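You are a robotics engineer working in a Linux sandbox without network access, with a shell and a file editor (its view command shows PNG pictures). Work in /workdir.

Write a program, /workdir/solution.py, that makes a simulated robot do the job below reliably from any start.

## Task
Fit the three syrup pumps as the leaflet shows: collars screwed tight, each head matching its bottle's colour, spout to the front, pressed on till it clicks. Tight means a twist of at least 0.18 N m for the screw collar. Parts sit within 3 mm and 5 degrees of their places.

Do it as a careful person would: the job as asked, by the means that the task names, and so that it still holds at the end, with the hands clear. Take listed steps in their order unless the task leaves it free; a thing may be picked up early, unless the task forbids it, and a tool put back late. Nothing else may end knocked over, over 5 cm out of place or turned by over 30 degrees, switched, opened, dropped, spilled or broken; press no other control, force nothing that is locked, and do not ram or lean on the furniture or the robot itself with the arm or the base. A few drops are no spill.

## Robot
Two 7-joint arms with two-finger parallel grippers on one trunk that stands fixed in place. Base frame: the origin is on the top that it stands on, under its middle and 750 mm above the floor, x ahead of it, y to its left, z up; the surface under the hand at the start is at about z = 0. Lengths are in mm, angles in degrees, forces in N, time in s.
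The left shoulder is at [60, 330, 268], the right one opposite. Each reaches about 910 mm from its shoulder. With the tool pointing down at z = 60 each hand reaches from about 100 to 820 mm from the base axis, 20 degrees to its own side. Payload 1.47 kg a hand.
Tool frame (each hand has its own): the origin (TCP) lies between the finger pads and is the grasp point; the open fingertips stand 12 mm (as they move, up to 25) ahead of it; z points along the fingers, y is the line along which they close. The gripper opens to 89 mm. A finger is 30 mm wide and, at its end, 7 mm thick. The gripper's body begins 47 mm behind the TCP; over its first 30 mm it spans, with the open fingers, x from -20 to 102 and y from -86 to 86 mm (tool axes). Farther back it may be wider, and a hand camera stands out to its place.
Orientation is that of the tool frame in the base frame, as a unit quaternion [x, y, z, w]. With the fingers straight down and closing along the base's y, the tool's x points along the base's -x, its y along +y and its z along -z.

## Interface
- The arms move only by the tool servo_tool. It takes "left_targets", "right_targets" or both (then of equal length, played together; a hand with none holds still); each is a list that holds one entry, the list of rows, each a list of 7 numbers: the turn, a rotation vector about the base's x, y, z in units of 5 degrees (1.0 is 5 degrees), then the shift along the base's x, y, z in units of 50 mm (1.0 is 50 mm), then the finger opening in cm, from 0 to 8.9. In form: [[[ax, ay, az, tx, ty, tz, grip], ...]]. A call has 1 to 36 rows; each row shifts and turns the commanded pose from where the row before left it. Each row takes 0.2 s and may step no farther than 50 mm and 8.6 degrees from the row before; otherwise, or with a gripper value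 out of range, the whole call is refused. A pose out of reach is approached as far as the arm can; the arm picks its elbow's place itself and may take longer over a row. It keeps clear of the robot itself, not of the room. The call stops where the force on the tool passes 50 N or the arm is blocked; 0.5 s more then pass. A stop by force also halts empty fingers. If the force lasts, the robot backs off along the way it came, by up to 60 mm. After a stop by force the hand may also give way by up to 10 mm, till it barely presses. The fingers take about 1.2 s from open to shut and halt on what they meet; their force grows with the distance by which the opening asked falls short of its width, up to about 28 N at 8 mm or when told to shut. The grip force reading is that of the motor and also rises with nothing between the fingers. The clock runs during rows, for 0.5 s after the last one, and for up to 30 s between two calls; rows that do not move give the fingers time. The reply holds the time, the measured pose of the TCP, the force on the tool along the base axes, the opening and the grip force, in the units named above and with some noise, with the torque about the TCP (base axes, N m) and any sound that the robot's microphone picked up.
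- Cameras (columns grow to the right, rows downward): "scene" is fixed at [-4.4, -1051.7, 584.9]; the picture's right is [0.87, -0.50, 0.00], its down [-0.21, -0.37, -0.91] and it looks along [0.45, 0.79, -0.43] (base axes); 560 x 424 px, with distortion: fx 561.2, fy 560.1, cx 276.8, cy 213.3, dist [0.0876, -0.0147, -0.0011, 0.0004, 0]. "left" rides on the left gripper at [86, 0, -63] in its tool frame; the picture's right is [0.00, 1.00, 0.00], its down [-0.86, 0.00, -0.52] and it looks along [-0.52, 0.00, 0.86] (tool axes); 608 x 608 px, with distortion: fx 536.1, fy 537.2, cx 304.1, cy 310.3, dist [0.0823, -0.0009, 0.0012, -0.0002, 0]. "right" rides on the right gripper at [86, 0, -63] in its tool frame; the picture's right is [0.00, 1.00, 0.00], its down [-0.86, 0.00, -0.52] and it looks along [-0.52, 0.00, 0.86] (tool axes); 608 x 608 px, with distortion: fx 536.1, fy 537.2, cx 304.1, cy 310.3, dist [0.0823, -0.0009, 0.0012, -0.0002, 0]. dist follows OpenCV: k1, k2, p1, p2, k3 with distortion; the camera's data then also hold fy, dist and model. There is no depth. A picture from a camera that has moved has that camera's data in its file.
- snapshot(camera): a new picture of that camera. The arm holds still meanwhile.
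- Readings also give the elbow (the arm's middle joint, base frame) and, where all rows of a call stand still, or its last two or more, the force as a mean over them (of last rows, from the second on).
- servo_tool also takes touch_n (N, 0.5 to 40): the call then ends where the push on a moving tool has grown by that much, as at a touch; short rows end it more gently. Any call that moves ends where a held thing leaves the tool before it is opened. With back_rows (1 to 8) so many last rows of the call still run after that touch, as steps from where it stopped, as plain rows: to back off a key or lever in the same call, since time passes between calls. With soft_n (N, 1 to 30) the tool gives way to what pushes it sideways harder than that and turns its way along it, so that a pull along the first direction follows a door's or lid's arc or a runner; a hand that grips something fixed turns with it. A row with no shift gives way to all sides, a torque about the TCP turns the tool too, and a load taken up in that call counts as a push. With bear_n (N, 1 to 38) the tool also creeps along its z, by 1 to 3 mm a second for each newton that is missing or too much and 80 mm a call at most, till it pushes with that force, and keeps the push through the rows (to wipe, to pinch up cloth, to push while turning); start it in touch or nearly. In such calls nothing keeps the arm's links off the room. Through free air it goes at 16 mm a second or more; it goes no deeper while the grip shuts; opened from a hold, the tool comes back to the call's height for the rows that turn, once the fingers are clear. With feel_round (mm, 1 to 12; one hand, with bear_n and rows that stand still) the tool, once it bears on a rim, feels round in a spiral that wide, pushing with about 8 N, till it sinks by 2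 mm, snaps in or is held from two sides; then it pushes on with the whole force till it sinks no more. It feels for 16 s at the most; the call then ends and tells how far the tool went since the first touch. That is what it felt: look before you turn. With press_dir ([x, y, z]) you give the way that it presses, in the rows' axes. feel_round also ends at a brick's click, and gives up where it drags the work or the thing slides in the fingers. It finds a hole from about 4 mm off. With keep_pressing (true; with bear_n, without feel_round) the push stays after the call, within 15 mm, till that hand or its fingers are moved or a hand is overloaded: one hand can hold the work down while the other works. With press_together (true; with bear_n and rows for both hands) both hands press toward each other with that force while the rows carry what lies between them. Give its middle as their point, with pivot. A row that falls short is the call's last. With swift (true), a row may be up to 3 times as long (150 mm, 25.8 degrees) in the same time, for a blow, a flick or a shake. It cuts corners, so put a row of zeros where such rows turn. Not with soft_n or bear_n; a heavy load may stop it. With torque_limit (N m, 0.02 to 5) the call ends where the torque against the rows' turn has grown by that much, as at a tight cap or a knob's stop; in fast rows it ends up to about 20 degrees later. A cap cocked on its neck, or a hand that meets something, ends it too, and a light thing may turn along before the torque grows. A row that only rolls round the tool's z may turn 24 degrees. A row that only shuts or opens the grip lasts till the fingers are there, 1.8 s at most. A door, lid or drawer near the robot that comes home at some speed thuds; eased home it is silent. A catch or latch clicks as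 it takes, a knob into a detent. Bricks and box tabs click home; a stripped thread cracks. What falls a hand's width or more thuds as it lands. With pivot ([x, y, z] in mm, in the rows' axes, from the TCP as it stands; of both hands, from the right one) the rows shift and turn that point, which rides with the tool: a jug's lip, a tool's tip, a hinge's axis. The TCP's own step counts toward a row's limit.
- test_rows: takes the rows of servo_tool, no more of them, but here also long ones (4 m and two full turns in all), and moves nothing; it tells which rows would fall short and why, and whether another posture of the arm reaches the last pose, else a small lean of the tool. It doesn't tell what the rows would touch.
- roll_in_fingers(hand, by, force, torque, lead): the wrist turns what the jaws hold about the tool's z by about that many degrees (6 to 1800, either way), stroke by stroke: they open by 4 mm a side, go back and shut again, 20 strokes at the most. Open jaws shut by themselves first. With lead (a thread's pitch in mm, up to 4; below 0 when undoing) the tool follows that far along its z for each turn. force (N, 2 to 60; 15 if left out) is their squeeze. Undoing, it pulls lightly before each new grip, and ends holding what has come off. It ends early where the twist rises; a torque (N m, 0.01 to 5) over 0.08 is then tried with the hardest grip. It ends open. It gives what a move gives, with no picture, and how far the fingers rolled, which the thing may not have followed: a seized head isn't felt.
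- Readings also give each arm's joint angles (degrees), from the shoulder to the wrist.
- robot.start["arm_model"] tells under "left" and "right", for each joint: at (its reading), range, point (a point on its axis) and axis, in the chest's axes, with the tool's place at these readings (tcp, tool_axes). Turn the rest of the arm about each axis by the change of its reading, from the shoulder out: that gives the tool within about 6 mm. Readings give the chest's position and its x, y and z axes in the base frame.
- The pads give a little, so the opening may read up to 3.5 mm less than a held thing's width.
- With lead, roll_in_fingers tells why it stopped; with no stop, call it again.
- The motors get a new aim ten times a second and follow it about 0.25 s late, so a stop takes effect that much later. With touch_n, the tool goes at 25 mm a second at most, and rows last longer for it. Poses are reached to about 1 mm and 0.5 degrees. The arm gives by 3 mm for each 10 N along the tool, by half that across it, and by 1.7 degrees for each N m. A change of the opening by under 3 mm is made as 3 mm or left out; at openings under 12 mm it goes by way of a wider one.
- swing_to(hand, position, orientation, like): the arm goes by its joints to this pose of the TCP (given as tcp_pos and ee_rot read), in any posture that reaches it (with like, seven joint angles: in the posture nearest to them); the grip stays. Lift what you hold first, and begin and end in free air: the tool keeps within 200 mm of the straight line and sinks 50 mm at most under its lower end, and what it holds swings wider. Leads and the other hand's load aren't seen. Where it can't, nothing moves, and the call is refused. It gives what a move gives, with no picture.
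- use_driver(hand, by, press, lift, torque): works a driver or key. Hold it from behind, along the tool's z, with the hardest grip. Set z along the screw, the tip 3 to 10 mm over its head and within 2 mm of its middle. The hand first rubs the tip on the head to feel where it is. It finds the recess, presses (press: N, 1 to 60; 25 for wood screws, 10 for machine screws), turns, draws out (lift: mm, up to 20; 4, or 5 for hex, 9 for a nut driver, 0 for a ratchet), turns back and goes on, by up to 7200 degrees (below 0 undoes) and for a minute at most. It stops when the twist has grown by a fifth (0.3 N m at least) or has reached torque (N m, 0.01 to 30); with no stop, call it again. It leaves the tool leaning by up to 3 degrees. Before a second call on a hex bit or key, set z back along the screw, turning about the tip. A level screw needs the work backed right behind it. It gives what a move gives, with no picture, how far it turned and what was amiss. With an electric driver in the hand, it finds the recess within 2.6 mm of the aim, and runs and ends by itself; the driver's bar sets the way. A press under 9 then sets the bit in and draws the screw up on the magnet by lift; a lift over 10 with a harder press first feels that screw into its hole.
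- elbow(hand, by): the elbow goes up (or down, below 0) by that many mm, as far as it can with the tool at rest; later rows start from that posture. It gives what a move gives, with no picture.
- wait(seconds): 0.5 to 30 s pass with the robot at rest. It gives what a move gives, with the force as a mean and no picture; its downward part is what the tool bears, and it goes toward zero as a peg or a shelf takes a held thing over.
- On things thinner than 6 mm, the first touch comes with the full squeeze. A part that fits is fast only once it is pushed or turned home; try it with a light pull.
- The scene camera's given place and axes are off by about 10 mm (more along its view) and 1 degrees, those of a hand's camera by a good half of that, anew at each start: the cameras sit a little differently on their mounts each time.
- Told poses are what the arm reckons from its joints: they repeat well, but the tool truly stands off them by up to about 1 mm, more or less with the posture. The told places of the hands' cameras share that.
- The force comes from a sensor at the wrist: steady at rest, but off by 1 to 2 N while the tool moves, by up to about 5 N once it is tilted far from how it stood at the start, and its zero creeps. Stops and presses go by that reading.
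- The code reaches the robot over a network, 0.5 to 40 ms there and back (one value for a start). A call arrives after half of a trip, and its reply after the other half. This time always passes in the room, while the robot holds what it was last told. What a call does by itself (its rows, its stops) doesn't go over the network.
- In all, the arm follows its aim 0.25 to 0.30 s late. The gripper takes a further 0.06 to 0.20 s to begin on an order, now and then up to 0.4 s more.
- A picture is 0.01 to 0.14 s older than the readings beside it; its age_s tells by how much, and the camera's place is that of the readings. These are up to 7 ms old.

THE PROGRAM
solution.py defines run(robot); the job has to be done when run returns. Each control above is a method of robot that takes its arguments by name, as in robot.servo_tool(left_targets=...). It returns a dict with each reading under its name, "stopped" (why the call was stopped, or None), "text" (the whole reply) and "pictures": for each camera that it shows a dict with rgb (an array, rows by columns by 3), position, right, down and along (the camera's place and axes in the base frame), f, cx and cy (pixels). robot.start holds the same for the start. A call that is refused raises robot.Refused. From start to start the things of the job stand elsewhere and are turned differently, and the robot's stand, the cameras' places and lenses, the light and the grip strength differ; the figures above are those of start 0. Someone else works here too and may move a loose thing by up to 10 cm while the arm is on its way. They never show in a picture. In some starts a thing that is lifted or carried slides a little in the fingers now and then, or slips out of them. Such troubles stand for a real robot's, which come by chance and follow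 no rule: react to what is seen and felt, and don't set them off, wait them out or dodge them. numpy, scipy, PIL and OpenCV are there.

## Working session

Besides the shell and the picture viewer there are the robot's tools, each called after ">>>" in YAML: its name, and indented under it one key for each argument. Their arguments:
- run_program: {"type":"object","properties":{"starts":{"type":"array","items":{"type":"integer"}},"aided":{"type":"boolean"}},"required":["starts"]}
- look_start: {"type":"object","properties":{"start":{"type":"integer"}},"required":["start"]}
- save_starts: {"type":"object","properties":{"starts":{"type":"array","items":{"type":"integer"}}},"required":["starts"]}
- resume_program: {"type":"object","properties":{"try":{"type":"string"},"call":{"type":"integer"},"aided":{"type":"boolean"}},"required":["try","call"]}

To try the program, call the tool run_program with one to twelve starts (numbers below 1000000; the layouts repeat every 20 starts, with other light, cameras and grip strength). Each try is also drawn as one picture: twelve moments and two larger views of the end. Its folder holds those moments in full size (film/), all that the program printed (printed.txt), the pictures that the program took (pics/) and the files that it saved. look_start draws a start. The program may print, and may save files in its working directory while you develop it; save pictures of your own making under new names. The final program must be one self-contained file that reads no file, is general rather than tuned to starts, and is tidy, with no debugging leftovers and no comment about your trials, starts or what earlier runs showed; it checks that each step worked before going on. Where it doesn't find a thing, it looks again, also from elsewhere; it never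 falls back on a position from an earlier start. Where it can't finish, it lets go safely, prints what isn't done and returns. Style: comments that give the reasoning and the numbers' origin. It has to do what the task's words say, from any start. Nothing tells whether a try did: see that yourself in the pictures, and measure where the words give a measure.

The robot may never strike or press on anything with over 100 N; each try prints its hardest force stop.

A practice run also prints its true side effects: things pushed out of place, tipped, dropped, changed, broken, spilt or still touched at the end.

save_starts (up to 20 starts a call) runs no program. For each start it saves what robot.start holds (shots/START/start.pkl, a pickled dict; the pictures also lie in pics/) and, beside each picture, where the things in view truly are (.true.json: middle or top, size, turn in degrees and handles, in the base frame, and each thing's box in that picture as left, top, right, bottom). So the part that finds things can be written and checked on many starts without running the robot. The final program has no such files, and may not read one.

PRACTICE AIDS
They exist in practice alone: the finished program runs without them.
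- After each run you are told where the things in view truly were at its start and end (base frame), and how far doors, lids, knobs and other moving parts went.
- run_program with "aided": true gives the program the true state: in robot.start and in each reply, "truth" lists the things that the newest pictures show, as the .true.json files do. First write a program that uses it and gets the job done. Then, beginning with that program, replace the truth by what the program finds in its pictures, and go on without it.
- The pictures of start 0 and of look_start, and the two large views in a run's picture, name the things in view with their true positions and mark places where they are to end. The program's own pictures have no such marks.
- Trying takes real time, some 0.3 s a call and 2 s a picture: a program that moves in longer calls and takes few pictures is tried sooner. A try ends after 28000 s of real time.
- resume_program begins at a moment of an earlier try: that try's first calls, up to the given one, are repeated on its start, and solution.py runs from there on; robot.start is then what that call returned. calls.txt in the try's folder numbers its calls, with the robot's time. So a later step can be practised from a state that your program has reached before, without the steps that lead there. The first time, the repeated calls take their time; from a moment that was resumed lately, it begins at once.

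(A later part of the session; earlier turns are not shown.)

```bash
cd /workdir && sed -n 1040,1549p solution.py
```

```text
        under 20, counts 1; a pose that was tried twice is left out."""
        obstacles, ranked = self.station.obstacles(*without), []
        for cost, T, part, width in options:
            points = hand_points(width + PLAY)
            gap = min(room(carry(end, points), obstacles) for end in (T, T @ up(-BACK)))
            tries = sum(norm(T[:3, 3] - old[:3, 3]) < 15 and norm(turn_of(inv(T) @ old)) < 25 for old in self.tried)
            if gap > 3 and tries < 2:
                # Only what is known is an obstacle, so camera and wrist had better be on the robot's side.
                cost += max(0, 20 - gap) + 10 * tries + 1.5 * T[0, 0] - 5 * T[0, 2]
                ranked.append((cost, T, inv(T) @ part, width))
        for _, T, hold, width in sorted(ranked, key=lambda option: option[0]):
            back = T @ up(-BACK)
            if all(self.hand.joints_for(*way) is not None
                   for way in ((self.lifted(T, self.hanging(kind, hold)), T), (self.lifted(back), back, T))):
                yield T, width

    def grips(self, thing):
        """The pads close squarely on the part's sides. Leaning the hand from the part's axis gains reach
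        close to the arm's base, room beside the rack, and a hold on a part that has fallen over.
        Such a part can also be taken by its ends, to get it out of a tight place."""
        kind = thing.kind
        upward = bearing(thing.pose[2]) if 10 < tilt_of(thing.pose) < 170 else 0
        yaws, length = upward + np.arange(0, 360, 20), np.ptp(kind.surface[:, 2])
        # A spout that points at the camera (yaw 180) hides the stem from it.
        ways = [(0.3 * abs(lean) + 5 * rank + 4 * (kind is HEAD and yaw == 180), downward(yaw, lean), *grip)
                for (rank, grip), yaw, lean in itertools.product(enumerate(kind.grips), yaws, LEANS)]
        ways += [(50, spin(yaw + 10) @ pose(turn=(roll, 0, 0)), -length / 2, length)
                 for yaw in yaws for roll in (90, -90) if kind is not PUMP]
        # The closing line has to be within 45 degrees of level, and the tool within 63 of straight down.
        ways = [way for way in ways if abs((thing.pose @ way[1])[2, 1]) < 0.7 and (thing.pose @ way[1])[2, 2] < -0.45]
        for asides in ((0,), (6, -6)):      # off the pads' middle only if nothing else has room
            options = []
            for (cost, turn, height, width), aside in itertools.product(ways, asides):
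                # The pads may shift along the axis, and the fingertips reach this deep past it.
                for shift, depth in itertools.product((0, -3, 3, -6, 6, -8), (6, 3, 0)):
                    T = thing.pose @ up(height + shift) @ turn @ pose((aside, 0, depth - fingertip(width)))
                    if kind.can_be_held(inv(T) @ thing.pose, width) and self.station.headroom(T, width) > 0:
                        extra = 30 * abs(T[2, 1]) + 0.2 * abs(shift) - 0.5 * depth
                        options.append((cost + extra, T, thing.pose, width))
                        break
            yield from self.workable(options, kind, thing)

    def placings(self, kind, hold, width, bottle):
        """The tool poses that bring a part, held so, home on the bottle. A head that can't be put on
        with its spout to the front is turned afterwards. Collars and heads fit so closely that the camera
        has to see them from above."""
        home, options = self.station.rim(bottle) @ kind.home, []
        in_sight = kind is PUMP or (inv(hold) @ self.hand.mount)[2, 3] > 20
        for yaw in range(-180, 180, 15):
            T = home @ spin(yaw) @ inv(hold)
            if in_sight and T[2, 2] < 0.2 and abs(T[2, 1]) < 0.3:
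                options.append(((kind is HEAD and yaw != 0) * (30 + abs(yaw) / 5), T, home @ spin(yaw), width))
        return self.workable(options, kind, bottle)

    def plans(self, thing, bottle):
        """The grips on a part with which it can go straight onto the bottle."""
        for T, width in self.grips(thing):
            if next(self.placings(thing.kind, inv(T) @ thing.pose, width, bottle), None):
                yield T, width

    def better_place(self, thing, hold, width, bottle):
        """A pose in which a part, held so, can be set down, upright or on its side, where some part waited
        before, and from which it can then go straight onto the bottle; or None."""
        kind, options, obstacles = thing.kind, [], self.station.obstacles(thing)
        places = {tuple(np.round(place, -1)) for place in self.station.places[COLLAR] + self.station.places[HEAD]}
        for place, yaw, lean in itertools.product(places, range(0, 360, 40), range(-60, 61, 6)):
            part = pose(turn=turn_of(downward(yaw, lean) @ hold))
            part[:3, 3] = *place, BOARD - carry(part, kind.surface)[:, 2].min()
            T, tilt = part @ inv(hold), tilt_of(part)
            # A head that lay any higher would stand on its spout and tumble.
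            if (tilt < 4 and kind is not PUMP or 75 < tilt < 102 and part[2, 3] < BOARD + 24):
                space = room(carry(part, kind.surface[::20]), obstacles)
                if space > 30 and self.station.headroom(T, width) > 0:
                    options.append((0.3 * min(tilt, 10 + abs(tilt - 85)) - 0.2 * min(space, 100), T, part, width))
        for T, _ in itertools.islice(self.workable(options, kind, thing), 0, 24, 3):
            if next(self.plans(Thing(kind, thing.colour, T @ hold), bottle), None):
                return T @ hold
        return None

    # ------------------------------------------------------------ looking

    def look(self, T):
        self.travel(T)
        return self.hand.snapshot()

    def look_down(self, spot):
        """A picture of this spot from nearly straight above, as a list that is empty if it is out of reach."""
        turn = downward(bearing(spot - self.hand.shoulder[:2]) + 180, -20) @ pose(turn=turn_of(self.hand.mount))
        for distance in (470, 400):
            T = pose((*spot, 0)) @ turn @ up(-distance) @ inv(self.hand.mount)
            if self.hand.joints_for(self.aloft(T)) is not None:
                return [self.look(self.aloft(T))]
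        return []

    def look_round(self, bottle, sides):
        """Pictures from over a bottle, with the camera on each of these sides."""
        return [self.look(self.aloft(self.upright(bottle, 140, side))) for side in sides]

    def survey(self):
        """Find the rack and all loose parts anew, looking from more places while anything is missing."""
        station, hand, more = self.station, self.hand, list(MORE_SPOTS)
        hand.set_grip(89)
        views = [view for spot in SPOTS for view in self.look_down(spot)]
        while not station.find_rack(views):
            if not more:
                raise Trouble('the rack is nowhere to be seen')
            views += self.look_down(more.pop())
        # Turning the tool on the spot shows exactly where its axis runs in the camera's picture.
        close_views = self.look_round(1, (-120, 0, 120))
        views += close_views
        if not hand.calibrated:
            station.calibrate(hand, views)
            if station.calibrate(hand, views) > 1.5:
                hand.mount = hand.told_mount
                raise Trouble('the pictures do not agree on where things are')
            hand.calibrated = True
            station.find_rack(views)
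        station.find_parts(views, close_views)
        if any(map(station.missing, KINDS)):
            views += [view for spot in more for view in self.look_down(spot)]
            station.find_parts(views, close_views)
            if any(map(station.missing, KINDS)):
                station.find_fallen(views)

    def examine(self, kind, bottle):
        """Look at the part on a bottle from two sides."""
        views = self.look_round(bottle, (-120, 120))
        thing = self.station.spot_on(bottle, kind, views)
        self.station.track_rack(views)
        if not (thing and self.station.sits_on(thing, bottle)):
            raise Trouble(f'the {kind.name} does not sit on its bottle')
        return thing

    def check_hold(self):
        """See how the part lies in the fingers now; it may have slid or pivoted between the pads.
        Returns the view, for whatever else it shows."""
        kind, view = self.held.kind, self.hand.snapshot()
        square = spin(bearing(inv(self.hold)[:3, 1]) - 90)      # turns the part's y to the closing line
        for scale in (1, 3):
            T, support = locate(placed(kind.whole, inv(square)), view.tool @ self.hold @ square, [view],
                                (2 * scale, 0.7, 3 * scale, 0.4, 3 * scale, 3 * scale * (kind is HEAD)))
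            if support > SEEN:
                break
        if support < 0.45 or abs(self.hand.opening - self.width) > 4:
            raise Trouble(f'the {kind.name} is not as it was in the fingers')
        self.hold = inv(view.tool) @ T @ inv(square)
        view.blot_out(kind.whole, view.tool @ self.hold)
        return view

    # ------------------------------------------------------------ handling

    def reach(self, thing, T, width):
        """Bring the open fingers round a part, with the tool at about T."""
        hand, kind, grip = self.hand, thing.kind, inv(thing.pose) @ T
        self.tried.append(T)
        self.rise()
        hand.set_grip(width + PLAY)
        self.travel(T @ up(-BACK))
        views, expected, slack = [], thing.pose, 1 if tilt_of(thing.pose) < 5 else 3
        for _ in range(2):      # from a little way off, and again with the fingers round it
            views.append(hand.snapshot())
            shape = kind.waiting if kind is PUMP else kind.whole
            thing.pose = locate(shape, thing.pose, views, leeway_of(kind, thing.pose, 3, 0.7 * slack, slack, 4))[0]
            # The newest picture has to bear this out by itself: the part may just have been moved.
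            seen, support = right_way_up(kind, *refine(shape, thing.pose, views[-1:], (0.3,) * 6), views)
            if support < 0.5 or seen[:3, 2] @ expected[:3, 2] < 0:
                self.station.refuted.append(expected[:3, 3])
                raise Trouble(f'the {kind.name} is not as it was seen')
            T = thing.pose @ grip
            hand.go(up(max(0, -self.station.headroom(T, width))) @ T, careful=True)
        self.width, self.hold = width, inv(hand.tool) @ thing.pose

    def take(self, thing, T, width):
        """Close the fingers on a part. Returns the force reading before that."""
        self.reach(thing, T, width)
        zero = self.hand.force
        self.hand.set_grip(0)
        if abs(self.hand.opening - width) > 3:
            self.release()
            raise Trouble(f'the fingers did not close on the {thing.kind.name}')
        return zero

    def pick(self, thing, T, width):
        """Take a part, lift it and see that it has come along."""
        self.take(thing, T, width)
        self.station.touched = True
        try:
            self.hand.go(up(60) @ self.hand.aim, careful=True)
        except Trouble:
            self.release()
            raise
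        self.station.loose.remove(thing)
        self.held = thing
        self.check_hold()

    def release(self):
        """Open the fingers and draw them back the way they came."""
        self.hand.set_grip(self.width + PLAY)
        self.held = None
        self.hand.go(self.hand.tool @ up(-BACK), careful=True)

    def set_down(self):
        """Lower the held part till it bears on something, or the fingers all but do, and let go."""
        self.hand.move(up(-self.station.headroom(self.hand.aim, self.width)) @ self.hand.aim, touch_n=TOUCH)
        self.release()

    def relax(self, zero):
        """Take the load off the tool, so that nothing springs when the fingers open. The arm gives 0.3 mm
        for each newton along the tool and half that across; a little less is taken back, lest it hunt."""
        for _ in range(8):
            load = self.hand.force - zero
            if norm(load * (1, 1, 0.5)) < 1.2:
                break
            self.hand.move(pose(load * (0.11, 0.11, 0.3)) @ self.hand.aim, rest=3)

    def press(self, axis, zero, force):
        """Push along -axis in short steps till a click or this force. The arm gives about 1 mm for
        every 2 to 3 N, and bends sideways too, so each step also yields to the side load."""
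        hand = self.hand
        for _ in range(25):
            load = hand.force - zero
            along = load @ axis
            step = 0.13 * (load - along * axis) - min(2, (force + 1 - along) / 3) * axis
            if 'snap' in hand.heard or along > force or hand.move(pose(step) @ hand.aim, rest=3):
                break

    def line_up(self, bottle):
        """Bring the held part to just over the bottle. Returns the pose that it is to go down to."""
        hand, station, kind = self.hand, self.station, self.held.kind
        T, _ = next(self.placings(kind, self.hold, self.width, bottle), (None, None))
        if T is None:
            raise Trouble(f'the {kind.name} cannot be brought to its bottle in this grip')
        self.tried.append(T)
        seat = inv(station.rim(bottle)) @ T @ self.hold
        top = 0 if kind is PUMP else PUMP.surface[:, 2].max()
        meets = top - kind.surface[:, 2].min() - kind.home[2, 3]        # the first possible contact, over home
        self.travel(station.rim(bottle) @ seat @ up(meets + 60) @ inv(self.hold))
        for gap in (32, 4):     # the part hides what lies less than about 30 mm under it
            view = self.check_hold()
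            station.track_rack([view])
            rim = refine(stack(station.fitted[bottle]), station.rim(bottle), [view], (1, 1, 0.4, 0.3, 0.3, 0))[0]
            T = rim @ seat @ up(meets + gap) @ inv(self.hold)
            hand.go(T, careful=True)
        hand.settle(T)
        return rim @ seat

    def put_on(self, bottle):
        """Lower the held part onto the bottle till it bears, and let go."""
        hand, kind = self.hand, self.held.kind
        home = self.line_up(bottle)
        axis, zero = home[:3, 2], hand.force

        def height():
            return (inv(home) @ hand.tool @ self.hold)[2, 3]

        hand.heard = ''
        hand.move(pose(-axis * (height() + 2)) @ hand.aim, touch_n=4)
        # A pump's cone finds its own way. A collar or a head has only 1 mm of play, and catches on the
        # pump's flange or stem 12 to 15 mm over home; it is then tried round about that spot.
        caught, over = 30 if kind is PUMP else 11.2, pose(2.5 * axis) @ hand.aim
        for nudge in [*1.3 * circle(6), *2.6 * circle(9)]:
            if caught < height() < 20:
                hand.move(pose(2.5 * axis) @ hand.aim)
                hand.move(pose(nudge) @ over, rest=1)
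                hand.move(pose(-axis * (height() + 2)) @ hand.aim, touch_n=4)
        if height() > caught:
            raise Trouble(f'the {kind.name} met something on its way down')
        if kind is HEAD:        # far enough onto the stem to stay there
            self.press(axis, zero, 15)
        self.relax(zero)
        self.release()

    # ------------------------------------------------------------ the leaflet's steps

    def seat_pump(self, bottle):
        """A pump only has to rest on the neck."""
        self.examine(PUMP, bottle)

    def reach_collar(self, collar, bottle):
        """Bring the open fingers round a collar on its bottle, with the tool on the bottle's axis."""
        hand, (height, self.width) = self.hand, COLLAR.grips[0]
        height += COLLAR.home[2, 3] + self.station.offset(collar, bottle)[2, 3] - 6 + fingertip(self.width)
        hand.set_grip(self.width + PLAY)
        self.travel(self.upright(bottle, height))
        hand.settle(self.upright(bottle, height))

    def twist_tight(self):
        """Turn the collar on in small steps till the wrist reads a twist of TIGHT, which takes some 12 degrees.
        Pressing down by 5 mm meanwhile, with about 10 N, keeps the rack from turning along."""
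        hand, twist = self.hand, 0
        hand.move(hand.aim, rest=3)
        unloaded = hand.read('moment')
        hand.set_grip(0)
        hand.move(hand.aim @ up(5))
        for _ in range(25):
            if twist > TIGHT or hand.move(hand.aim @ spin(1.5), rest=3):
                break
            twist = (unloaded - hand.read('moment')) @ hand.tool[:3, 2]
        hand.move(hand.aim @ up(-5), rest=1)
        return twist > TIGHT

    def tighten_collar(self, bottle):
        """Screw the collar down. One that is tight while it still stands high is cross-threaded."""
        self.reach_collar(self.examine(COLLAR, bottle), bottle)
        try:        # the thread has three turns, and up to one more passes before it catches
            tight = any(self.hand.roll(720) for _ in range(3)) and self.twist_tight()
        finally:
            self.release()
        collar = self.examine(COLLAR, bottle)
        if tight and self.station.offset(collar, bottle)[2, 3] > 2.5:
            self.reach_collar(collar, bottle)
            self.hand.roll(-1260)
            self.release()
            raise Trouble('the collar jammed before it was down')
        if not tight:
            raise Trouble('the collar did not come tight')

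    def turn_head(self, head, angle):
        """Turn a head on its stem."""
        hand = self.hand
        turns = [head.pose @ spin(share * angle) @ inv(head.pose) for share in (0, 0.5, 1)]
        for T, width in self.grips(head):
            if hand.joints_for(self.lifted(T), *(turn @ T for turn in turns)) is not None:
                zero = self.take(head, T, width)
                try:
                    self.relax(zero)
                    hand.go(head.pose @ spin(angle) @ inv(head.pose) @ hand.aim)
                    self.relax(zero)
                finally:
                    self.release()
                return
        raise Trouble('the head cannot be gripped to turn it')

    def click_head(self, head, bottle):
        """The pads slip at 29 N and a head may need up to 45, so the shut fingertips press on its top."""
        hand, axis = self.hand, self.station.rim(bottle)[:3, 2]
        hand.set_grip(0)
        over = self.upright(bottle, HEAD.home[2, 3] + self.station.offset(head, bottle)[2, 3] + fingertip(0) + 5)
        self.travel(over)
        zero, hand.heard = hand.force, ''
        hand.move(over @ up(10), touch_n=3)
        self.press(axis, zero, 48)
        hand.move(over, rest=1)
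        self.rise()
        hand.set_grip(60)

    def fasten_head(self, bottle):
        """Turn and press the head till it is seen home: well within the 3 mm and 5 degrees allowed."""
        pressed = 'snap' in self.hand.heard
        for _ in range(7):
            head = self.examine(HEAD, bottle)
            off = self.station.offset(head, bottle)
            if abs(bearing(off[:3, 0])) > 2.5:
                self.turn_head(head, np.clip(-bearing(off[:3, 0]), -70, 70))
            elif off[2, 3] > 2 or not pressed:
                self.click_head(head, bottle)
                pressed = True
            else:
                return
        raise Trouble('the head does not go home')

    # ------------------------------------------------------------ parts that can't be taken as they lie

    def shift(self, thing, bottle):
        """Move a part that is upside down or hemmed in, so that no grip takes it to its bottle. Having
        moved it, this ends the attempt like any trouble, so that the next begins by looking."""
        for T, width in itertools.islice(self.grips(thing), 40):
            part = self.better_place(thing, inv(T) @ thing.pose, width, bottle)
            if part is not None:
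                tool = part @ inv(thing.pose) @ T
                self.pick(thing, T, width)
                self.travel(self.aloft(tool))
                self.set_down()
                raise Trouble(f'the {thing.kind.name} had to be laid down elsewhere first')

    def ways_out(self, thing):
        """The four best level shifts of 60 mm for bringing a part into the open."""
        obstacles, points = self.station.obstacles(thing), carry(thing.pose, thing.kind.surface[::10])
        centre = np.mean([place for places in self.station.places.values() for place in places], axis=0)

        def merit(way):
            # The hand can't point straight down within 250 mm of its shoulder.
            at = (thing.middle + way)[:2]
            gaps = [min(room(points + share * way, obstacles), 50) for share in (0.2, 0.5, 1)]
            return sum(gaps) + min(norm(at - self.hand.shoulder[:2]), 270) - 0.1 * norm(at - centre)

        return sorted(60 * circle(12), key=merit, reverse=True)[:4]

    def pinches(self, thing):
        """Options for pinching the part anywhere and however it is turned: a head by its spout, say, or from its
        back to the spout's tip. Such a hold is too loose for fitting, but it leaves the hand free to avoid a wall."""
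        points = carry(thing.pose, thing.kind.surface)
        spots = [thing.middle] + [(*column[:2], 0) for column in columns(thing.kind.whole, thing.pose)[1::3]]
        slants = [(lean, 0) for lean in range(-45, 46, 15)] + list(itertools.product((-20, 0, 20), (-35, -18, 18, 35)))
        for spot, yaw, (lean, roll), aside in itertools.product(spots, range(0, 360, 15), slants, (0, 7, -7)):
            T = pose((*spot[:2], thing.middle[2])) @ downward(yaw, lean) @ pose((aside, 0, 0), (roll, 0, 0))
            inside = carry(inv(T), points)
            x, y, z = inside[abs(inside[:, 0]) < 15].T      # what the pads sweep over as they close
            if not len(y) or (width := round(np.ptp(y))) + PLAY >= 89:
                continue
            T = T @ pose((0, y.min() + width / 2, 0))
            depth = self.station.headroom(T, width) / -T[2, 2]      # as deep as may be
            first, second = (np.c_[x, z][(abs(y - end) < 1) & (z < depth + fingertip(width) - 3)]
                             for end in (y.min(), y.max()))
            if len(first) and len(second):
                # The part stays as it is if the two contacts face each other, near its middle and the pads'.
                first, second = first.mean(0), second.mean(0)
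                cost = 60 * norm(first - second) / (width + 1) + abs(first[0] + second[0]) / 2
                cost += 0.3 * norm((spot - thing.middle)[:2]) + 0.3 * abs(lean) + 0.6 * abs(roll)
                yield cost, T @ up(depth), thing.pose, width

    def carry_out(self, thing, T, width, way):
        """Pinch the part and carry it that way, just higher than the board's edge."""
        hand = self.hand
        self.reach(thing, T, width)
        hand.set_grip(0)
        self.held = thing
        try:
            hand.go(up(BOARD + 2) @ hand.aim, careful=True)
            hand.go(pose(way) @ hand.aim, careful=True)
        finally:
            self.set_down()

    def drag(self, thing):
        """Where no proper grip fits, bring the part into the open anyhow. This too ends the attempt."""
        if thing.middle[2] > 45:        # it is in the holder or on a bottle
            return
        obstacles, ways = self.station.obstacles(thing), self.ways_out(thing)
        for T, width in self.workable(self.pinches(thing), thing.kind, thing):
            for way in ways:
                end = pose(way) @ T
                if (room(carry(end, hand_points(width + PLAY)), obstacles) > 3
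                        and self.hand.joints_for(self.lifted(T), T, end, end @ up(-BACK)) is not None):
                    self.carry_out(thing, T, width, way)
                    raise Trouble(f'the {thing.kind.name} had to be brought into the open first')

    # ------------------------------------------------------------ the whole

    def deliver(self, kind, bottle):
        """Bring a part of this kind onto the bottle, unless one sits there already."""
        station = self.station
        things = [t for t in station.loose if t.kind is kind and t.colour in (None, bottle)]
        if any(station.sits_on(thing, bottle) for thing in things):
            return
        # One that is caught on this bottle has to come off before any other can go on.
        things = ([thing for thing in things if station.bottle_under(thing) == bottle]
                  or [thing for thing in things if not any(station.sits_on(thing, other) for other in range(3))])
        # Where three grips have failed, something unseen is in the way.
        for thing in things:
            if sum(norm(T[:3, 3] - thing.middle) < 45 for T in self.tried) >= 3:
                self.drag(thing)
        plan = next(((thing, *grip) for thing in things for grip in self.plans(thing, bottle)), None)
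        if not plan:
            for thing in things:
                self.shift(thing, bottle)
                self.drag(thing)
            raise Trouble(f'no {kind.name} is seen where the hand can take it')
        self.pick(*plan)
        self.put_on(bottle)

    def fit(self, kind, bottle):
        """Deliver and fasten one part, starting over from a fresh look after any trouble."""
        station, self.tried, self.hand.heard = self.station, [], ''
        fasten = {PUMP: self.seat_pump, COLLAR: self.tighten_collar, HEAD: self.fasten_head}[kind]
        for attempt in range(ATTEMPTS):
            try:
                if attempt or station.rack is None:
                    self.survey()
                self.deliver(kind, bottle)
                fasten(bottle)
                station.loose = [thing for thing in station.loose if not station.sits_on(thing, bottle)]
                station.fitted[bottle] += 1
                return
            except Trouble as trouble:
                print(f'{COLOURS[bottle].capitalize()} bottle: {trouble}.')
                self.let_go()
        station.rack = None     # so the next step begins by looking

    def let_go(self):
        """Put back whatever is still held, or else put it down right here, and lift the hand clear."""
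        for attempt in range(3):
            if self.hand.opening < self.width - 4:
                self.held = None
            with contextlib.suppress(Trouble):
                if self.held:
                    if not attempt:
                        self.travel(self.aloft(self.held.pose @ inv(self.hold)))
                    self.set_down()
                return self.rise()
        raise Trouble('the hand cannot get clear')

    def work(self):
        if not self.idle.swing(pose((250, 545, 400)) @ downward(180)):
            raise Trouble('the left arm cannot get out of the way')
        # The second round is for what had to be left in the first; there is more room by then.
        for _, (number, kind), bottle in itertools.product(range(2), enumerate(KINDS), range(3)):
            if self.station.fitted[bottle] == number:
                self.fit(kind, bottle)
        self.let_go()


def run(robot):
    job = Job(robot)
    try:
        job.work()
    except (Trouble, robot.Refused) as trouble:
        print(f'Stopped: {trouble}.')
    for colour, count in zip(COLOURS, job.station.fitted):
        if count < 3:
            print(f'Not done on the {colour} bottle: {", ".join(kind.name for kind in KINDS[count:])}.')
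```

>>> run_program:
  starts: [316,317,318,319,320,321,322,323]
  aided: false

```text
start 316: the program ran to its end; ended at 1289 s after 667 calls; force stops 1, the hardest at 50 N; side effects: none; picture: runs/043_start316/film.png
truly, at the start (base frame, mm): syrup rack middle [359.0, -186.0, 76.0], turned -71.0 degrees; syrup pump middle [265.0, 79.0, 92.0], turned -93.0 degrees; syrup pump middle [335.0, 75.0, 92.0], turned -93.0 degrees; syrup pump middle [404.0, 72.0, 92.0], turned -93.0 degrees; screw collar middle [232.0, -70.0, 18.0], turned -93.0 degrees; pump head middle [292.0, -385.0, 21.0], turned -73.0 degrees; screw collar middle [217.0, -130.0, 18.0], turned -68.0 degrees; pump head middle [204.0, -363.0, 21.0], turned -128.0 degrees; screw collar middle [225.0, -230.0, 18.0], turned -93.0 degrees; pump head middle [392.0, -399.0, 21.0], turned -33.0 degrees; pump holder middle [335.0, 75.0, 36.0], turned -93.0 degrees; short blue board middle [303.0, -153.0, 4.0], turned -93.0 degrees; leaflet middle [585.0, -470.0, 133.0], turned -90.0 degrees
truly, at the end (base frame, mm): syrup rack middle [359.0, -186.0, 76.0], turned -71.0 degrees; syrup pump middle [390.0, -276.0, 105.0], turned -112.0 degrees; syrup pump middle [359.0, -186.0, 105.0], turned -89.0 degrees; syrup pump middle [328.0, -96.0, 105.0], turned -94.0 degrees; screw collar middle [390.0, -276.0, 140.0], turned -110.0 degrees; pump head middle [310.0, -101.0, 186.0], turned -72.0 degrees; screw collar middle [328.0, -96.0, 140.0], turned 48.0 degrees; pump head middle [341.0, -192.0, 186.0], turned -72.0 degrees; screw collar middle [359.0, -186.0, 140.0], turned -174.0 degrees; pump head middle [372.0, -282.0, 185.0], turned -71.0 degrees; short blue board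 middle [304.0, -153.0, 4.0], turned -93.0 degrees; leaflet middle [585.0, -470.0, 133.0], turned -90.0 degrees; pump holder middle [335.0, 76.0, 36.0], turned -93.0 degrees

start 317: the program ran to its end; ended at 1217 s after 618 calls; force stops 0; side effects: none; picture: runs/043_start317/film.png
truly, at the start (base frame, mm): syrup rack middle [429.0, -64.0, 74.0], turned 159.0 degrees; syrup pump middle [258.0, 123.0, 92.0], turned -90.0 degrees; syrup pump middle [328.0, 123.0, 92.0], turned -90.0 degrees; syrup pump middle [398.0, 123.0, 92.0], turned -90.0 degrees; screw collar middle [233.0, -27.0, 18.0], turned -90.0 degrees; pump head middle [308.0, -338.0, 21.0], turned -70.0 degrees; screw collar middle [237.0, -100.0, 18.0], turned 90.0 degrees; pump head middle [218.0, -321.0, 21.0], turned -125.0 degrees; screw collar middle [227.0, -214.0, 18.0], turned 3.0 degrees; pump head middle [408.0, -348.0, 21.0], turned -30.0 degrees; pump holder middle [328.0, 123.0, 36.0], turned -90.0 degrees; leaflet middle [584.0, -440.0, 133.0], turned -91.0 degrees; short blue board middle [308.0, -107.0, 4.0], turned -90.0 degrees
truly, at the end (base frame, mm): syrup rack middle [430.0, -64.0, 74.0], turned 158.0 degrees; syrup pump middle [342.0, -29.0, 105.0], turned -98.0 degrees; syrup pump middle [430.0, -64.0, 103.0], turned -98.0 degrees; syrup pump middle [519.0, -99.0, 102.0], turned -96.0 degrees; screw collar middle [431.0, -64.0, 138.0], turned -88.0 degrees; pump head middle [527.0, -81.0, 183.0], turned 158.0 degrees; screw collar middle [520.0, -99.0, 137.0], turned 3.0 degrees; pump head middle [438.0, -46.0, 184.0], turned 159.0 degrees; screw collar middle [343.0, -29.0, 139.0], turned -25.0 degrees; pump head middle [350.0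, -12.0, 185.0], turned 159.0 degrees; pump holder middle [328.0, 123.0, 36.0], turned -90.0 degrees; short blue board middle [308.0, -107.0, 4.0], turned -90.0 degrees

start 318: the program ran to its end; ended at 1140 s after 574 calls; force stops 0; side effects: none; picture: runs/043_start318/film.png
truly, at the start (base frame, mm): syrup rack middle [367.0, -204.0, 76.0], turned -91.0 degrees; syrup pump middle [256.0, 28.0, 92.0], turned -91.0 degrees; syrup pump middle [326.0, 27.0, 92.0], turned -91.0 degrees; syrup pump middle [396.0, 25.0, 92.0], turned -91.0 degrees; screw collar middle [228.0, -121.0, 18.0], turned -91.0 degrees; pump head middle [317.0, -443.0, 21.0], turned -138.0 degrees; screw collar middle [227.0, -201.0, 18.0], turned -91.0 degrees; pump head middle [208.0, -415.0, 21.0], turned -126.0 degrees; screw collar middle [223.0, -262.0, 18.0], turned 165.0 degrees; pump head middle [398.0, -446.0, 21.0], turned -31.0 degrees; leaflet middle [577.0, -503.0, 133.0], turned -91.0 degrees; pump holder middle [326.0, 27.0, 36.0], turned -91.0 degrees; short blue board middle [302.0, -203.0, 4.0], turned -91.0 degrees
truly, at the end (base frame, mm): syrup rack middle [367.0, -204.0, 76.0], turned -91.0 degrees; syrup pump middle [366.0, -299.0, 105.0], turned -107.0 degrees; syrup pump middle [367.0, -204.0, 105.0], turned -95.0 degrees; syrup pump middle [369.0, -109.0, 105.0], turned -93.0 degrees; screw collar middle [369.0, -109.0, 140.0], turned -105.0 degrees; pump head middle [350.0, -109.0, 186.0], turned -91.0 degrees; screw collar middle [367.0, -204.0, 140.0], turned -69.0 degrees; pump head middle [348.0, -203.0, 186.0], turned -92.0 degrees; screw collar middle [365.0, -299.0, 140.0], turned -129.0 degrees; pump head middle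 [347.0, -299.0, 185.0], turned -91.0 degrees; short blue board middle [302.0, -203.0, 4.0], turned -91.0 degrees; leaflet middle [577.0, -503.0, 133.0], turned -91.0 degrees; pump holder middle [327.0, 27.0, 36.0], turned -91.0 degrees

start 319: the program ran to its end; ended at 1296 s after 663 calls; force stops 0; side effects: none; picture: runs/043_start319/film.png
truly, at the start (base frame, mm): syrup rack middle [463.0, -116.0, 74.0], turned -175.0 degrees; syrup pump middle [268.0, 74.0, 92.0], turned -90.0 degrees; syrup pump middle [338.0, 73.0, 92.0], turned -90.0 degrees; syrup pump middle [408.0, 73.0, 92.0], turned -90.0 degrees; screw collar middle [242.0, -76.0, 18.0], turned -90.0 degrees; pump head middle [316.0, -388.0, 21.0], turned -70.0 degrees; screw collar middle [250.0, -179.0, 18.0], turned -38.0 degrees; pump head middle [226.0, -370.0, 21.0], turned -125.0 degrees; screw collar middle [232.0, -288.0, 18.0], turned 180.0 degrees; pump head middle [416.0, -399.0, 21.0], turned -30.0 degrees; pump holder middle [338.0, 73.0, 36.0], turned -90.0 degrees; short blue board middle [317.0, -157.0, 4.0], turned -90.0 degrees; leaflet middle [585.0, -470.0, 133.0], turned -90.0 degrees
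truly, at the end (base frame, mm): syrup rack middle [465.0, -115.0, 74.0], turned -178.0 degrees; syrup pump middle [370.0, -118.0, 105.0], turned -89.0 degrees; syrup pump middle [464.0, -115.0, 103.0], turned -90.0 degrees; syrup pump middle [559.0, -112.0, 101.0], turned -97.0 degrees; screw collar middle [561.0, -113.0, 136.0], turned -101.0 degrees; pump head middle [560.0, -94.0, 182.0], turned -179.0 degrees; screw collar middle [466.0, -115.0, 138.0], turned -42.0 degrees; pump head middle [465.0, -97.0, 184.0], turned -178.0 degrees; screw collar middle [371.0, -118.0, 139.0], turned -80.0 degrees; pump head middle [371.0, -100.0, 186.0], turned -178.0 degrees; short blue board middle [317.0, -157.0, 4.0], turned -90.0 degrees; pump holder middle [338.0, 73.0, 36.0], turned -90.0 degrees
Red bottle: the part slipped out of the fingers.

start 320: the program ran to its end; ended at 1266 s after 642 calls; force stops 1, the hardest at 50 N; side effects: none; picture: runs/043_start320/film.png
truly, at the start (base frame, mm): syrup rack middle [373.0, -121.0, 76.0], turned -100.0 degrees; syrup pump middle [271.0, 80.0, 92.0], turned -90.0 degrees; syrup pump middle [341.0, 80.0, 92.0], turned -90.0 degrees; syrup pump middle [411.0, 81.0, 92.0], turned -90.0 degrees; screw collar middle [246.0, -70.0, 18.0], turned -90.0 degrees; pump head middle [333.0, -392.0, 21.0], turned -50.0 degrees; screw collar middle [247.0, -150.0, 18.0], turned -90.0 degrees; pump head middle [233.0, -364.0, 21.0], turned -125.0 degrees; screw collar middle [261.0, -277.0, 18.0], turned 38.0 degrees; pump head middle [423.0, -390.0, 21.0], turned -30.0 degrees; leaflet middle [585.0, -470.0, 133.0], turned -90.0 degrees; pump holder middle [341.0, 81.0, 36.0], turned -90.0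 degrees; short blue board middle [322.0, -150.0, 4.0], turned -90.0 degrees
truly, at the end (base frame, mm): syrup rack middle [374.0, -121.0, 76.0], turned -100.0 degrees; syrup pump middle [356.0, -214.0, 105.0], turned -100.0 degrees; syrup pump middle [392.0, -28.0, 105.0], turned -84.0 degrees; syrup pump middle [374.0, -121.0, 105.0], turned -86.0 degrees; screw collar middle [391.0, -28.0, 140.0], turned -92.0 degrees; pump head middle [373.0, -24.0, 186.0], turned -101.0 degrees; screw collar middle [374.0, -121.0, 140.0], turned -81.0 degrees; pump head middle [355.0, -117.0, 186.0], turned -100.0 degrees; screw collar middle [357.0, -214.0, 140.0], turned -85.0 degrees; pump head middle [337.0, -211.0, 186.0], turned -100.0 degrees; short blue board middle [322.0, -149.0, 4.0], turned -90.0 degrees; pump holder middle [341.0, 81.0, 36.0], turned -90.0 degrees; leaflet middle [585.0, -470.0, 133.0], turned -90.0 degrees
Green bottle: the part slipped out of the fingers.

start 321: the program ran to its end; ended at 1270 s after 636 calls; force stops 1, the hardest at 50 N; side effects: none; picture: runs/043_start321/film.png
truly, at the start (base frame, mm): syrup rack middle [420.0, -102.0, 76.0], turned 87.0 degrees; syrup pump middle [337.0, 132.0, 92.0], turned -92.0 degrees; syrup pump middle [407.0, 130.0, 92.0], turned -92.0 degrees; screw collar middle [253.0, -15.0, 18.0], turned -1.0 degrees; pump head middle [303.0, -328.0, 21.0], turned -72.0 degrees; screw collar middle [235.0, -95.0, 18.0], turned -92.0 degrees; pump head middle [214.0, -308.0, 21.0], turned -127.0 degrees; screw collar middle [233.0, -175.0, 18.0], turned -92.0 degrees; pump head middle [403.0, -341.0, 21.0], turned -32.0 degrees; pump holder middle [337.0, 132.0, 36.0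], turned -92.0 degrees; leaflet middle [585.0, -420.0, 133.0], turned -90.0 degrees; short blue board middle [310.0, -97.0, 4.0], turned -92.0 degrees
truly, at the end (base frame, mm): syrup rack middle [421.0, -102.0, 76.0], turned 87.0 degrees; syrup pump middle [425.0, -6.0, 105.0], turned -95.0 degrees; syrup pump middle [416.0, -196.0, 105.0], turned -95.0 degrees; syrup pump middle [420.0, -102.0, 105.0], turned -96.0 degrees; screw collar middle [421.0, -102.0, 140.0], turned -6.0 degrees; pump head middle [435.0, -197.0, 186.0], turned 88.0 degrees; screw collar middle [416.0, -197.0, 140.0], turned -102.0 degrees; pump head middle [439.0, -103.0, 186.0], turned 87.0 degrees; screw collar middle [425.0, -7.0, 140.0], turned -41.0 degrees; pump head middle [444.0, -7.0, 186.0], turned 88.0 degrees; pump holder middle [337.0, 133.0, 36.0], turned -92.0 degrees; short blue board middle [311.0, -97.0, 4.0], turned -92.0 degrees
Yellow bottle: the collar is not as it was seen.

start 322: the program ran to its end; ended at 1237 s after 620 calls; force stops 0; side effects: none; picture: runs/043_start322/film.png
truly, at the start (base frame, mm): syrup rack middle [393.0, -13.0, 76.0], turned 76.0 degrees; syrup pump middle [271.0, 225.0, 92.0], turned -90.0 degrees; syrup pump middle [341.0, 224.0, 92.0], turned -90.0 degrees; syrup pump middle [411.0, 224.0, 92.0], turned -90.0 degrees; screw collar middle [245.0, 75.0, 18.0], turned -90.0 degrees; pump head middle [319.0, -237.0, 21.0], turned -70.0 degrees; screw collar middle [238.0, -56.0, 18.0], turned 46.0 degrees; pump head middle [229.0, -219.0, 21.0], turned -125.0 degrees; screw collar middle [233.0, -125.0, 18.0], turned -47.0 degrees; pump head middle [419.0, -247.0, 21.0], turned -30.0 degrees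; pump holder middle [341.0, 224.0, 36.0], turned -90.0 degrees; short blue board middle [320.0, -5.0, 4.0], turned -90.0 degrees; leaflet middle [585.0, -320.0, 133.0], turned -90.0 degrees
truly, at the end (base frame, mm): syrup rack middle [393.0, -12.0, 76.0], turned 76.0 degrees; syrup pump middle [415.0, 80.0, 105.0], turned -101.0 degrees; syrup pump middle [393.0, -12.0, 105.0], turned -90.0 degrees; syrup pump middle [370.0, -105.0, 105.0], turned -90.0 degrees; screw collar middle [416.0, 80.0, 140.0], turned -95.0 degrees; pump head middle [388.0, -109.0, 186.0], turned 76.0 degrees; screw collar middle [393.0, -12.0, 140.0], turned -5.0 degrees; pump head middle [411.0, -17.0, 186.0], turned 76.0 degrees; screw collar middle [370.0, -105.0, 140.0], turned 9.0 degrees; pump head middle [433.0, 75.0, 186.0], turned 76.0 degrees; pump holder middle [341.0, 225.0, 36.0], turned -90.0 degrees; short blue board middle [320.0, -5.0, 4.0], turned -90.0 degrees
Yellow bottle: the collar is not as it was seen.

start 323: the program ran to its end; ended at 1209 s after 603 calls; force stops 1, the hardest at 50 N; side effects: none; picture: runs/043_start323/film.png
truly, at the start (base frame, mm): syrup rack middle [376.0, -50.0, 76.0], turned -91.0 degrees; syrup pump middle [265.0, 182.0, 92.0], turned -91.0 degrees; syrup pump middle [335.0, 181.0, 92.0], turned -91.0 degrees; syrup pump middle [405.0, 180.0, 92.0], turned -91.0 degrees; screw collar middle [237.0, 33.0, 18.0], turned -91.0 degrees; pump head middle [307.0, -280.0, 21.0], turned -71.0 degrees; screw collar middle [236.0, -47.0, 18.0], turned -91.0 degrees; pump head middle [217.0, -261.0, 21.0], turned -126.0 degrees; screw collar middle [236.0, -110.0, 18.0], turned -112.0 degrees; pump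 head middle [407.0, -292.0, 21.0], turned -31.0 degrees; pump holder middle [335.0, 181.0, 36.0], turned -91.0 degrees; short blue board middle [311.0, -49.0, 4.0], turned -91.0 degrees; leaflet middle [585.0, -370.0, 133.0], turned -90.0 degrees
truly, at the end (base frame, mm): syrup rack middle [376.0, -49.0, 76.0], turned -91.0 degrees; syrup pump middle [377.0, 45.0, 105.0], turned -93.0 degrees; syrup pump middle [376.0, -49.0, 105.0], turned -92.0 degrees; syrup pump middle [374.0, -144.0, 105.0], turned -92.0 degrees; screw collar middle [374.0, -144.0, 140.0], turned -97.0 degrees; pump head middle [359.0, 46.0, 186.0], turned -91.0 degrees; screw collar middle [376.0, -49.0, 140.0], turned -101.0 degrees; pump head middle [357.0, -49.0, 186.0], turned -91.0 degrees; screw collar middle [378.0, 46.0, 140.0], turned -44.0 degrees; pump head middle [355.0, -144.0, 186.0], turned -91.0 degrees; short blue board middle [311.0, -48.0, 4.0], turned -91.0 degrees; leaflet middle [585.0, -370.0, 133.0], turned -90.0 degrees; pump holder middle [335.0, 181.0, 36.0], turned -91.0 degrees
```

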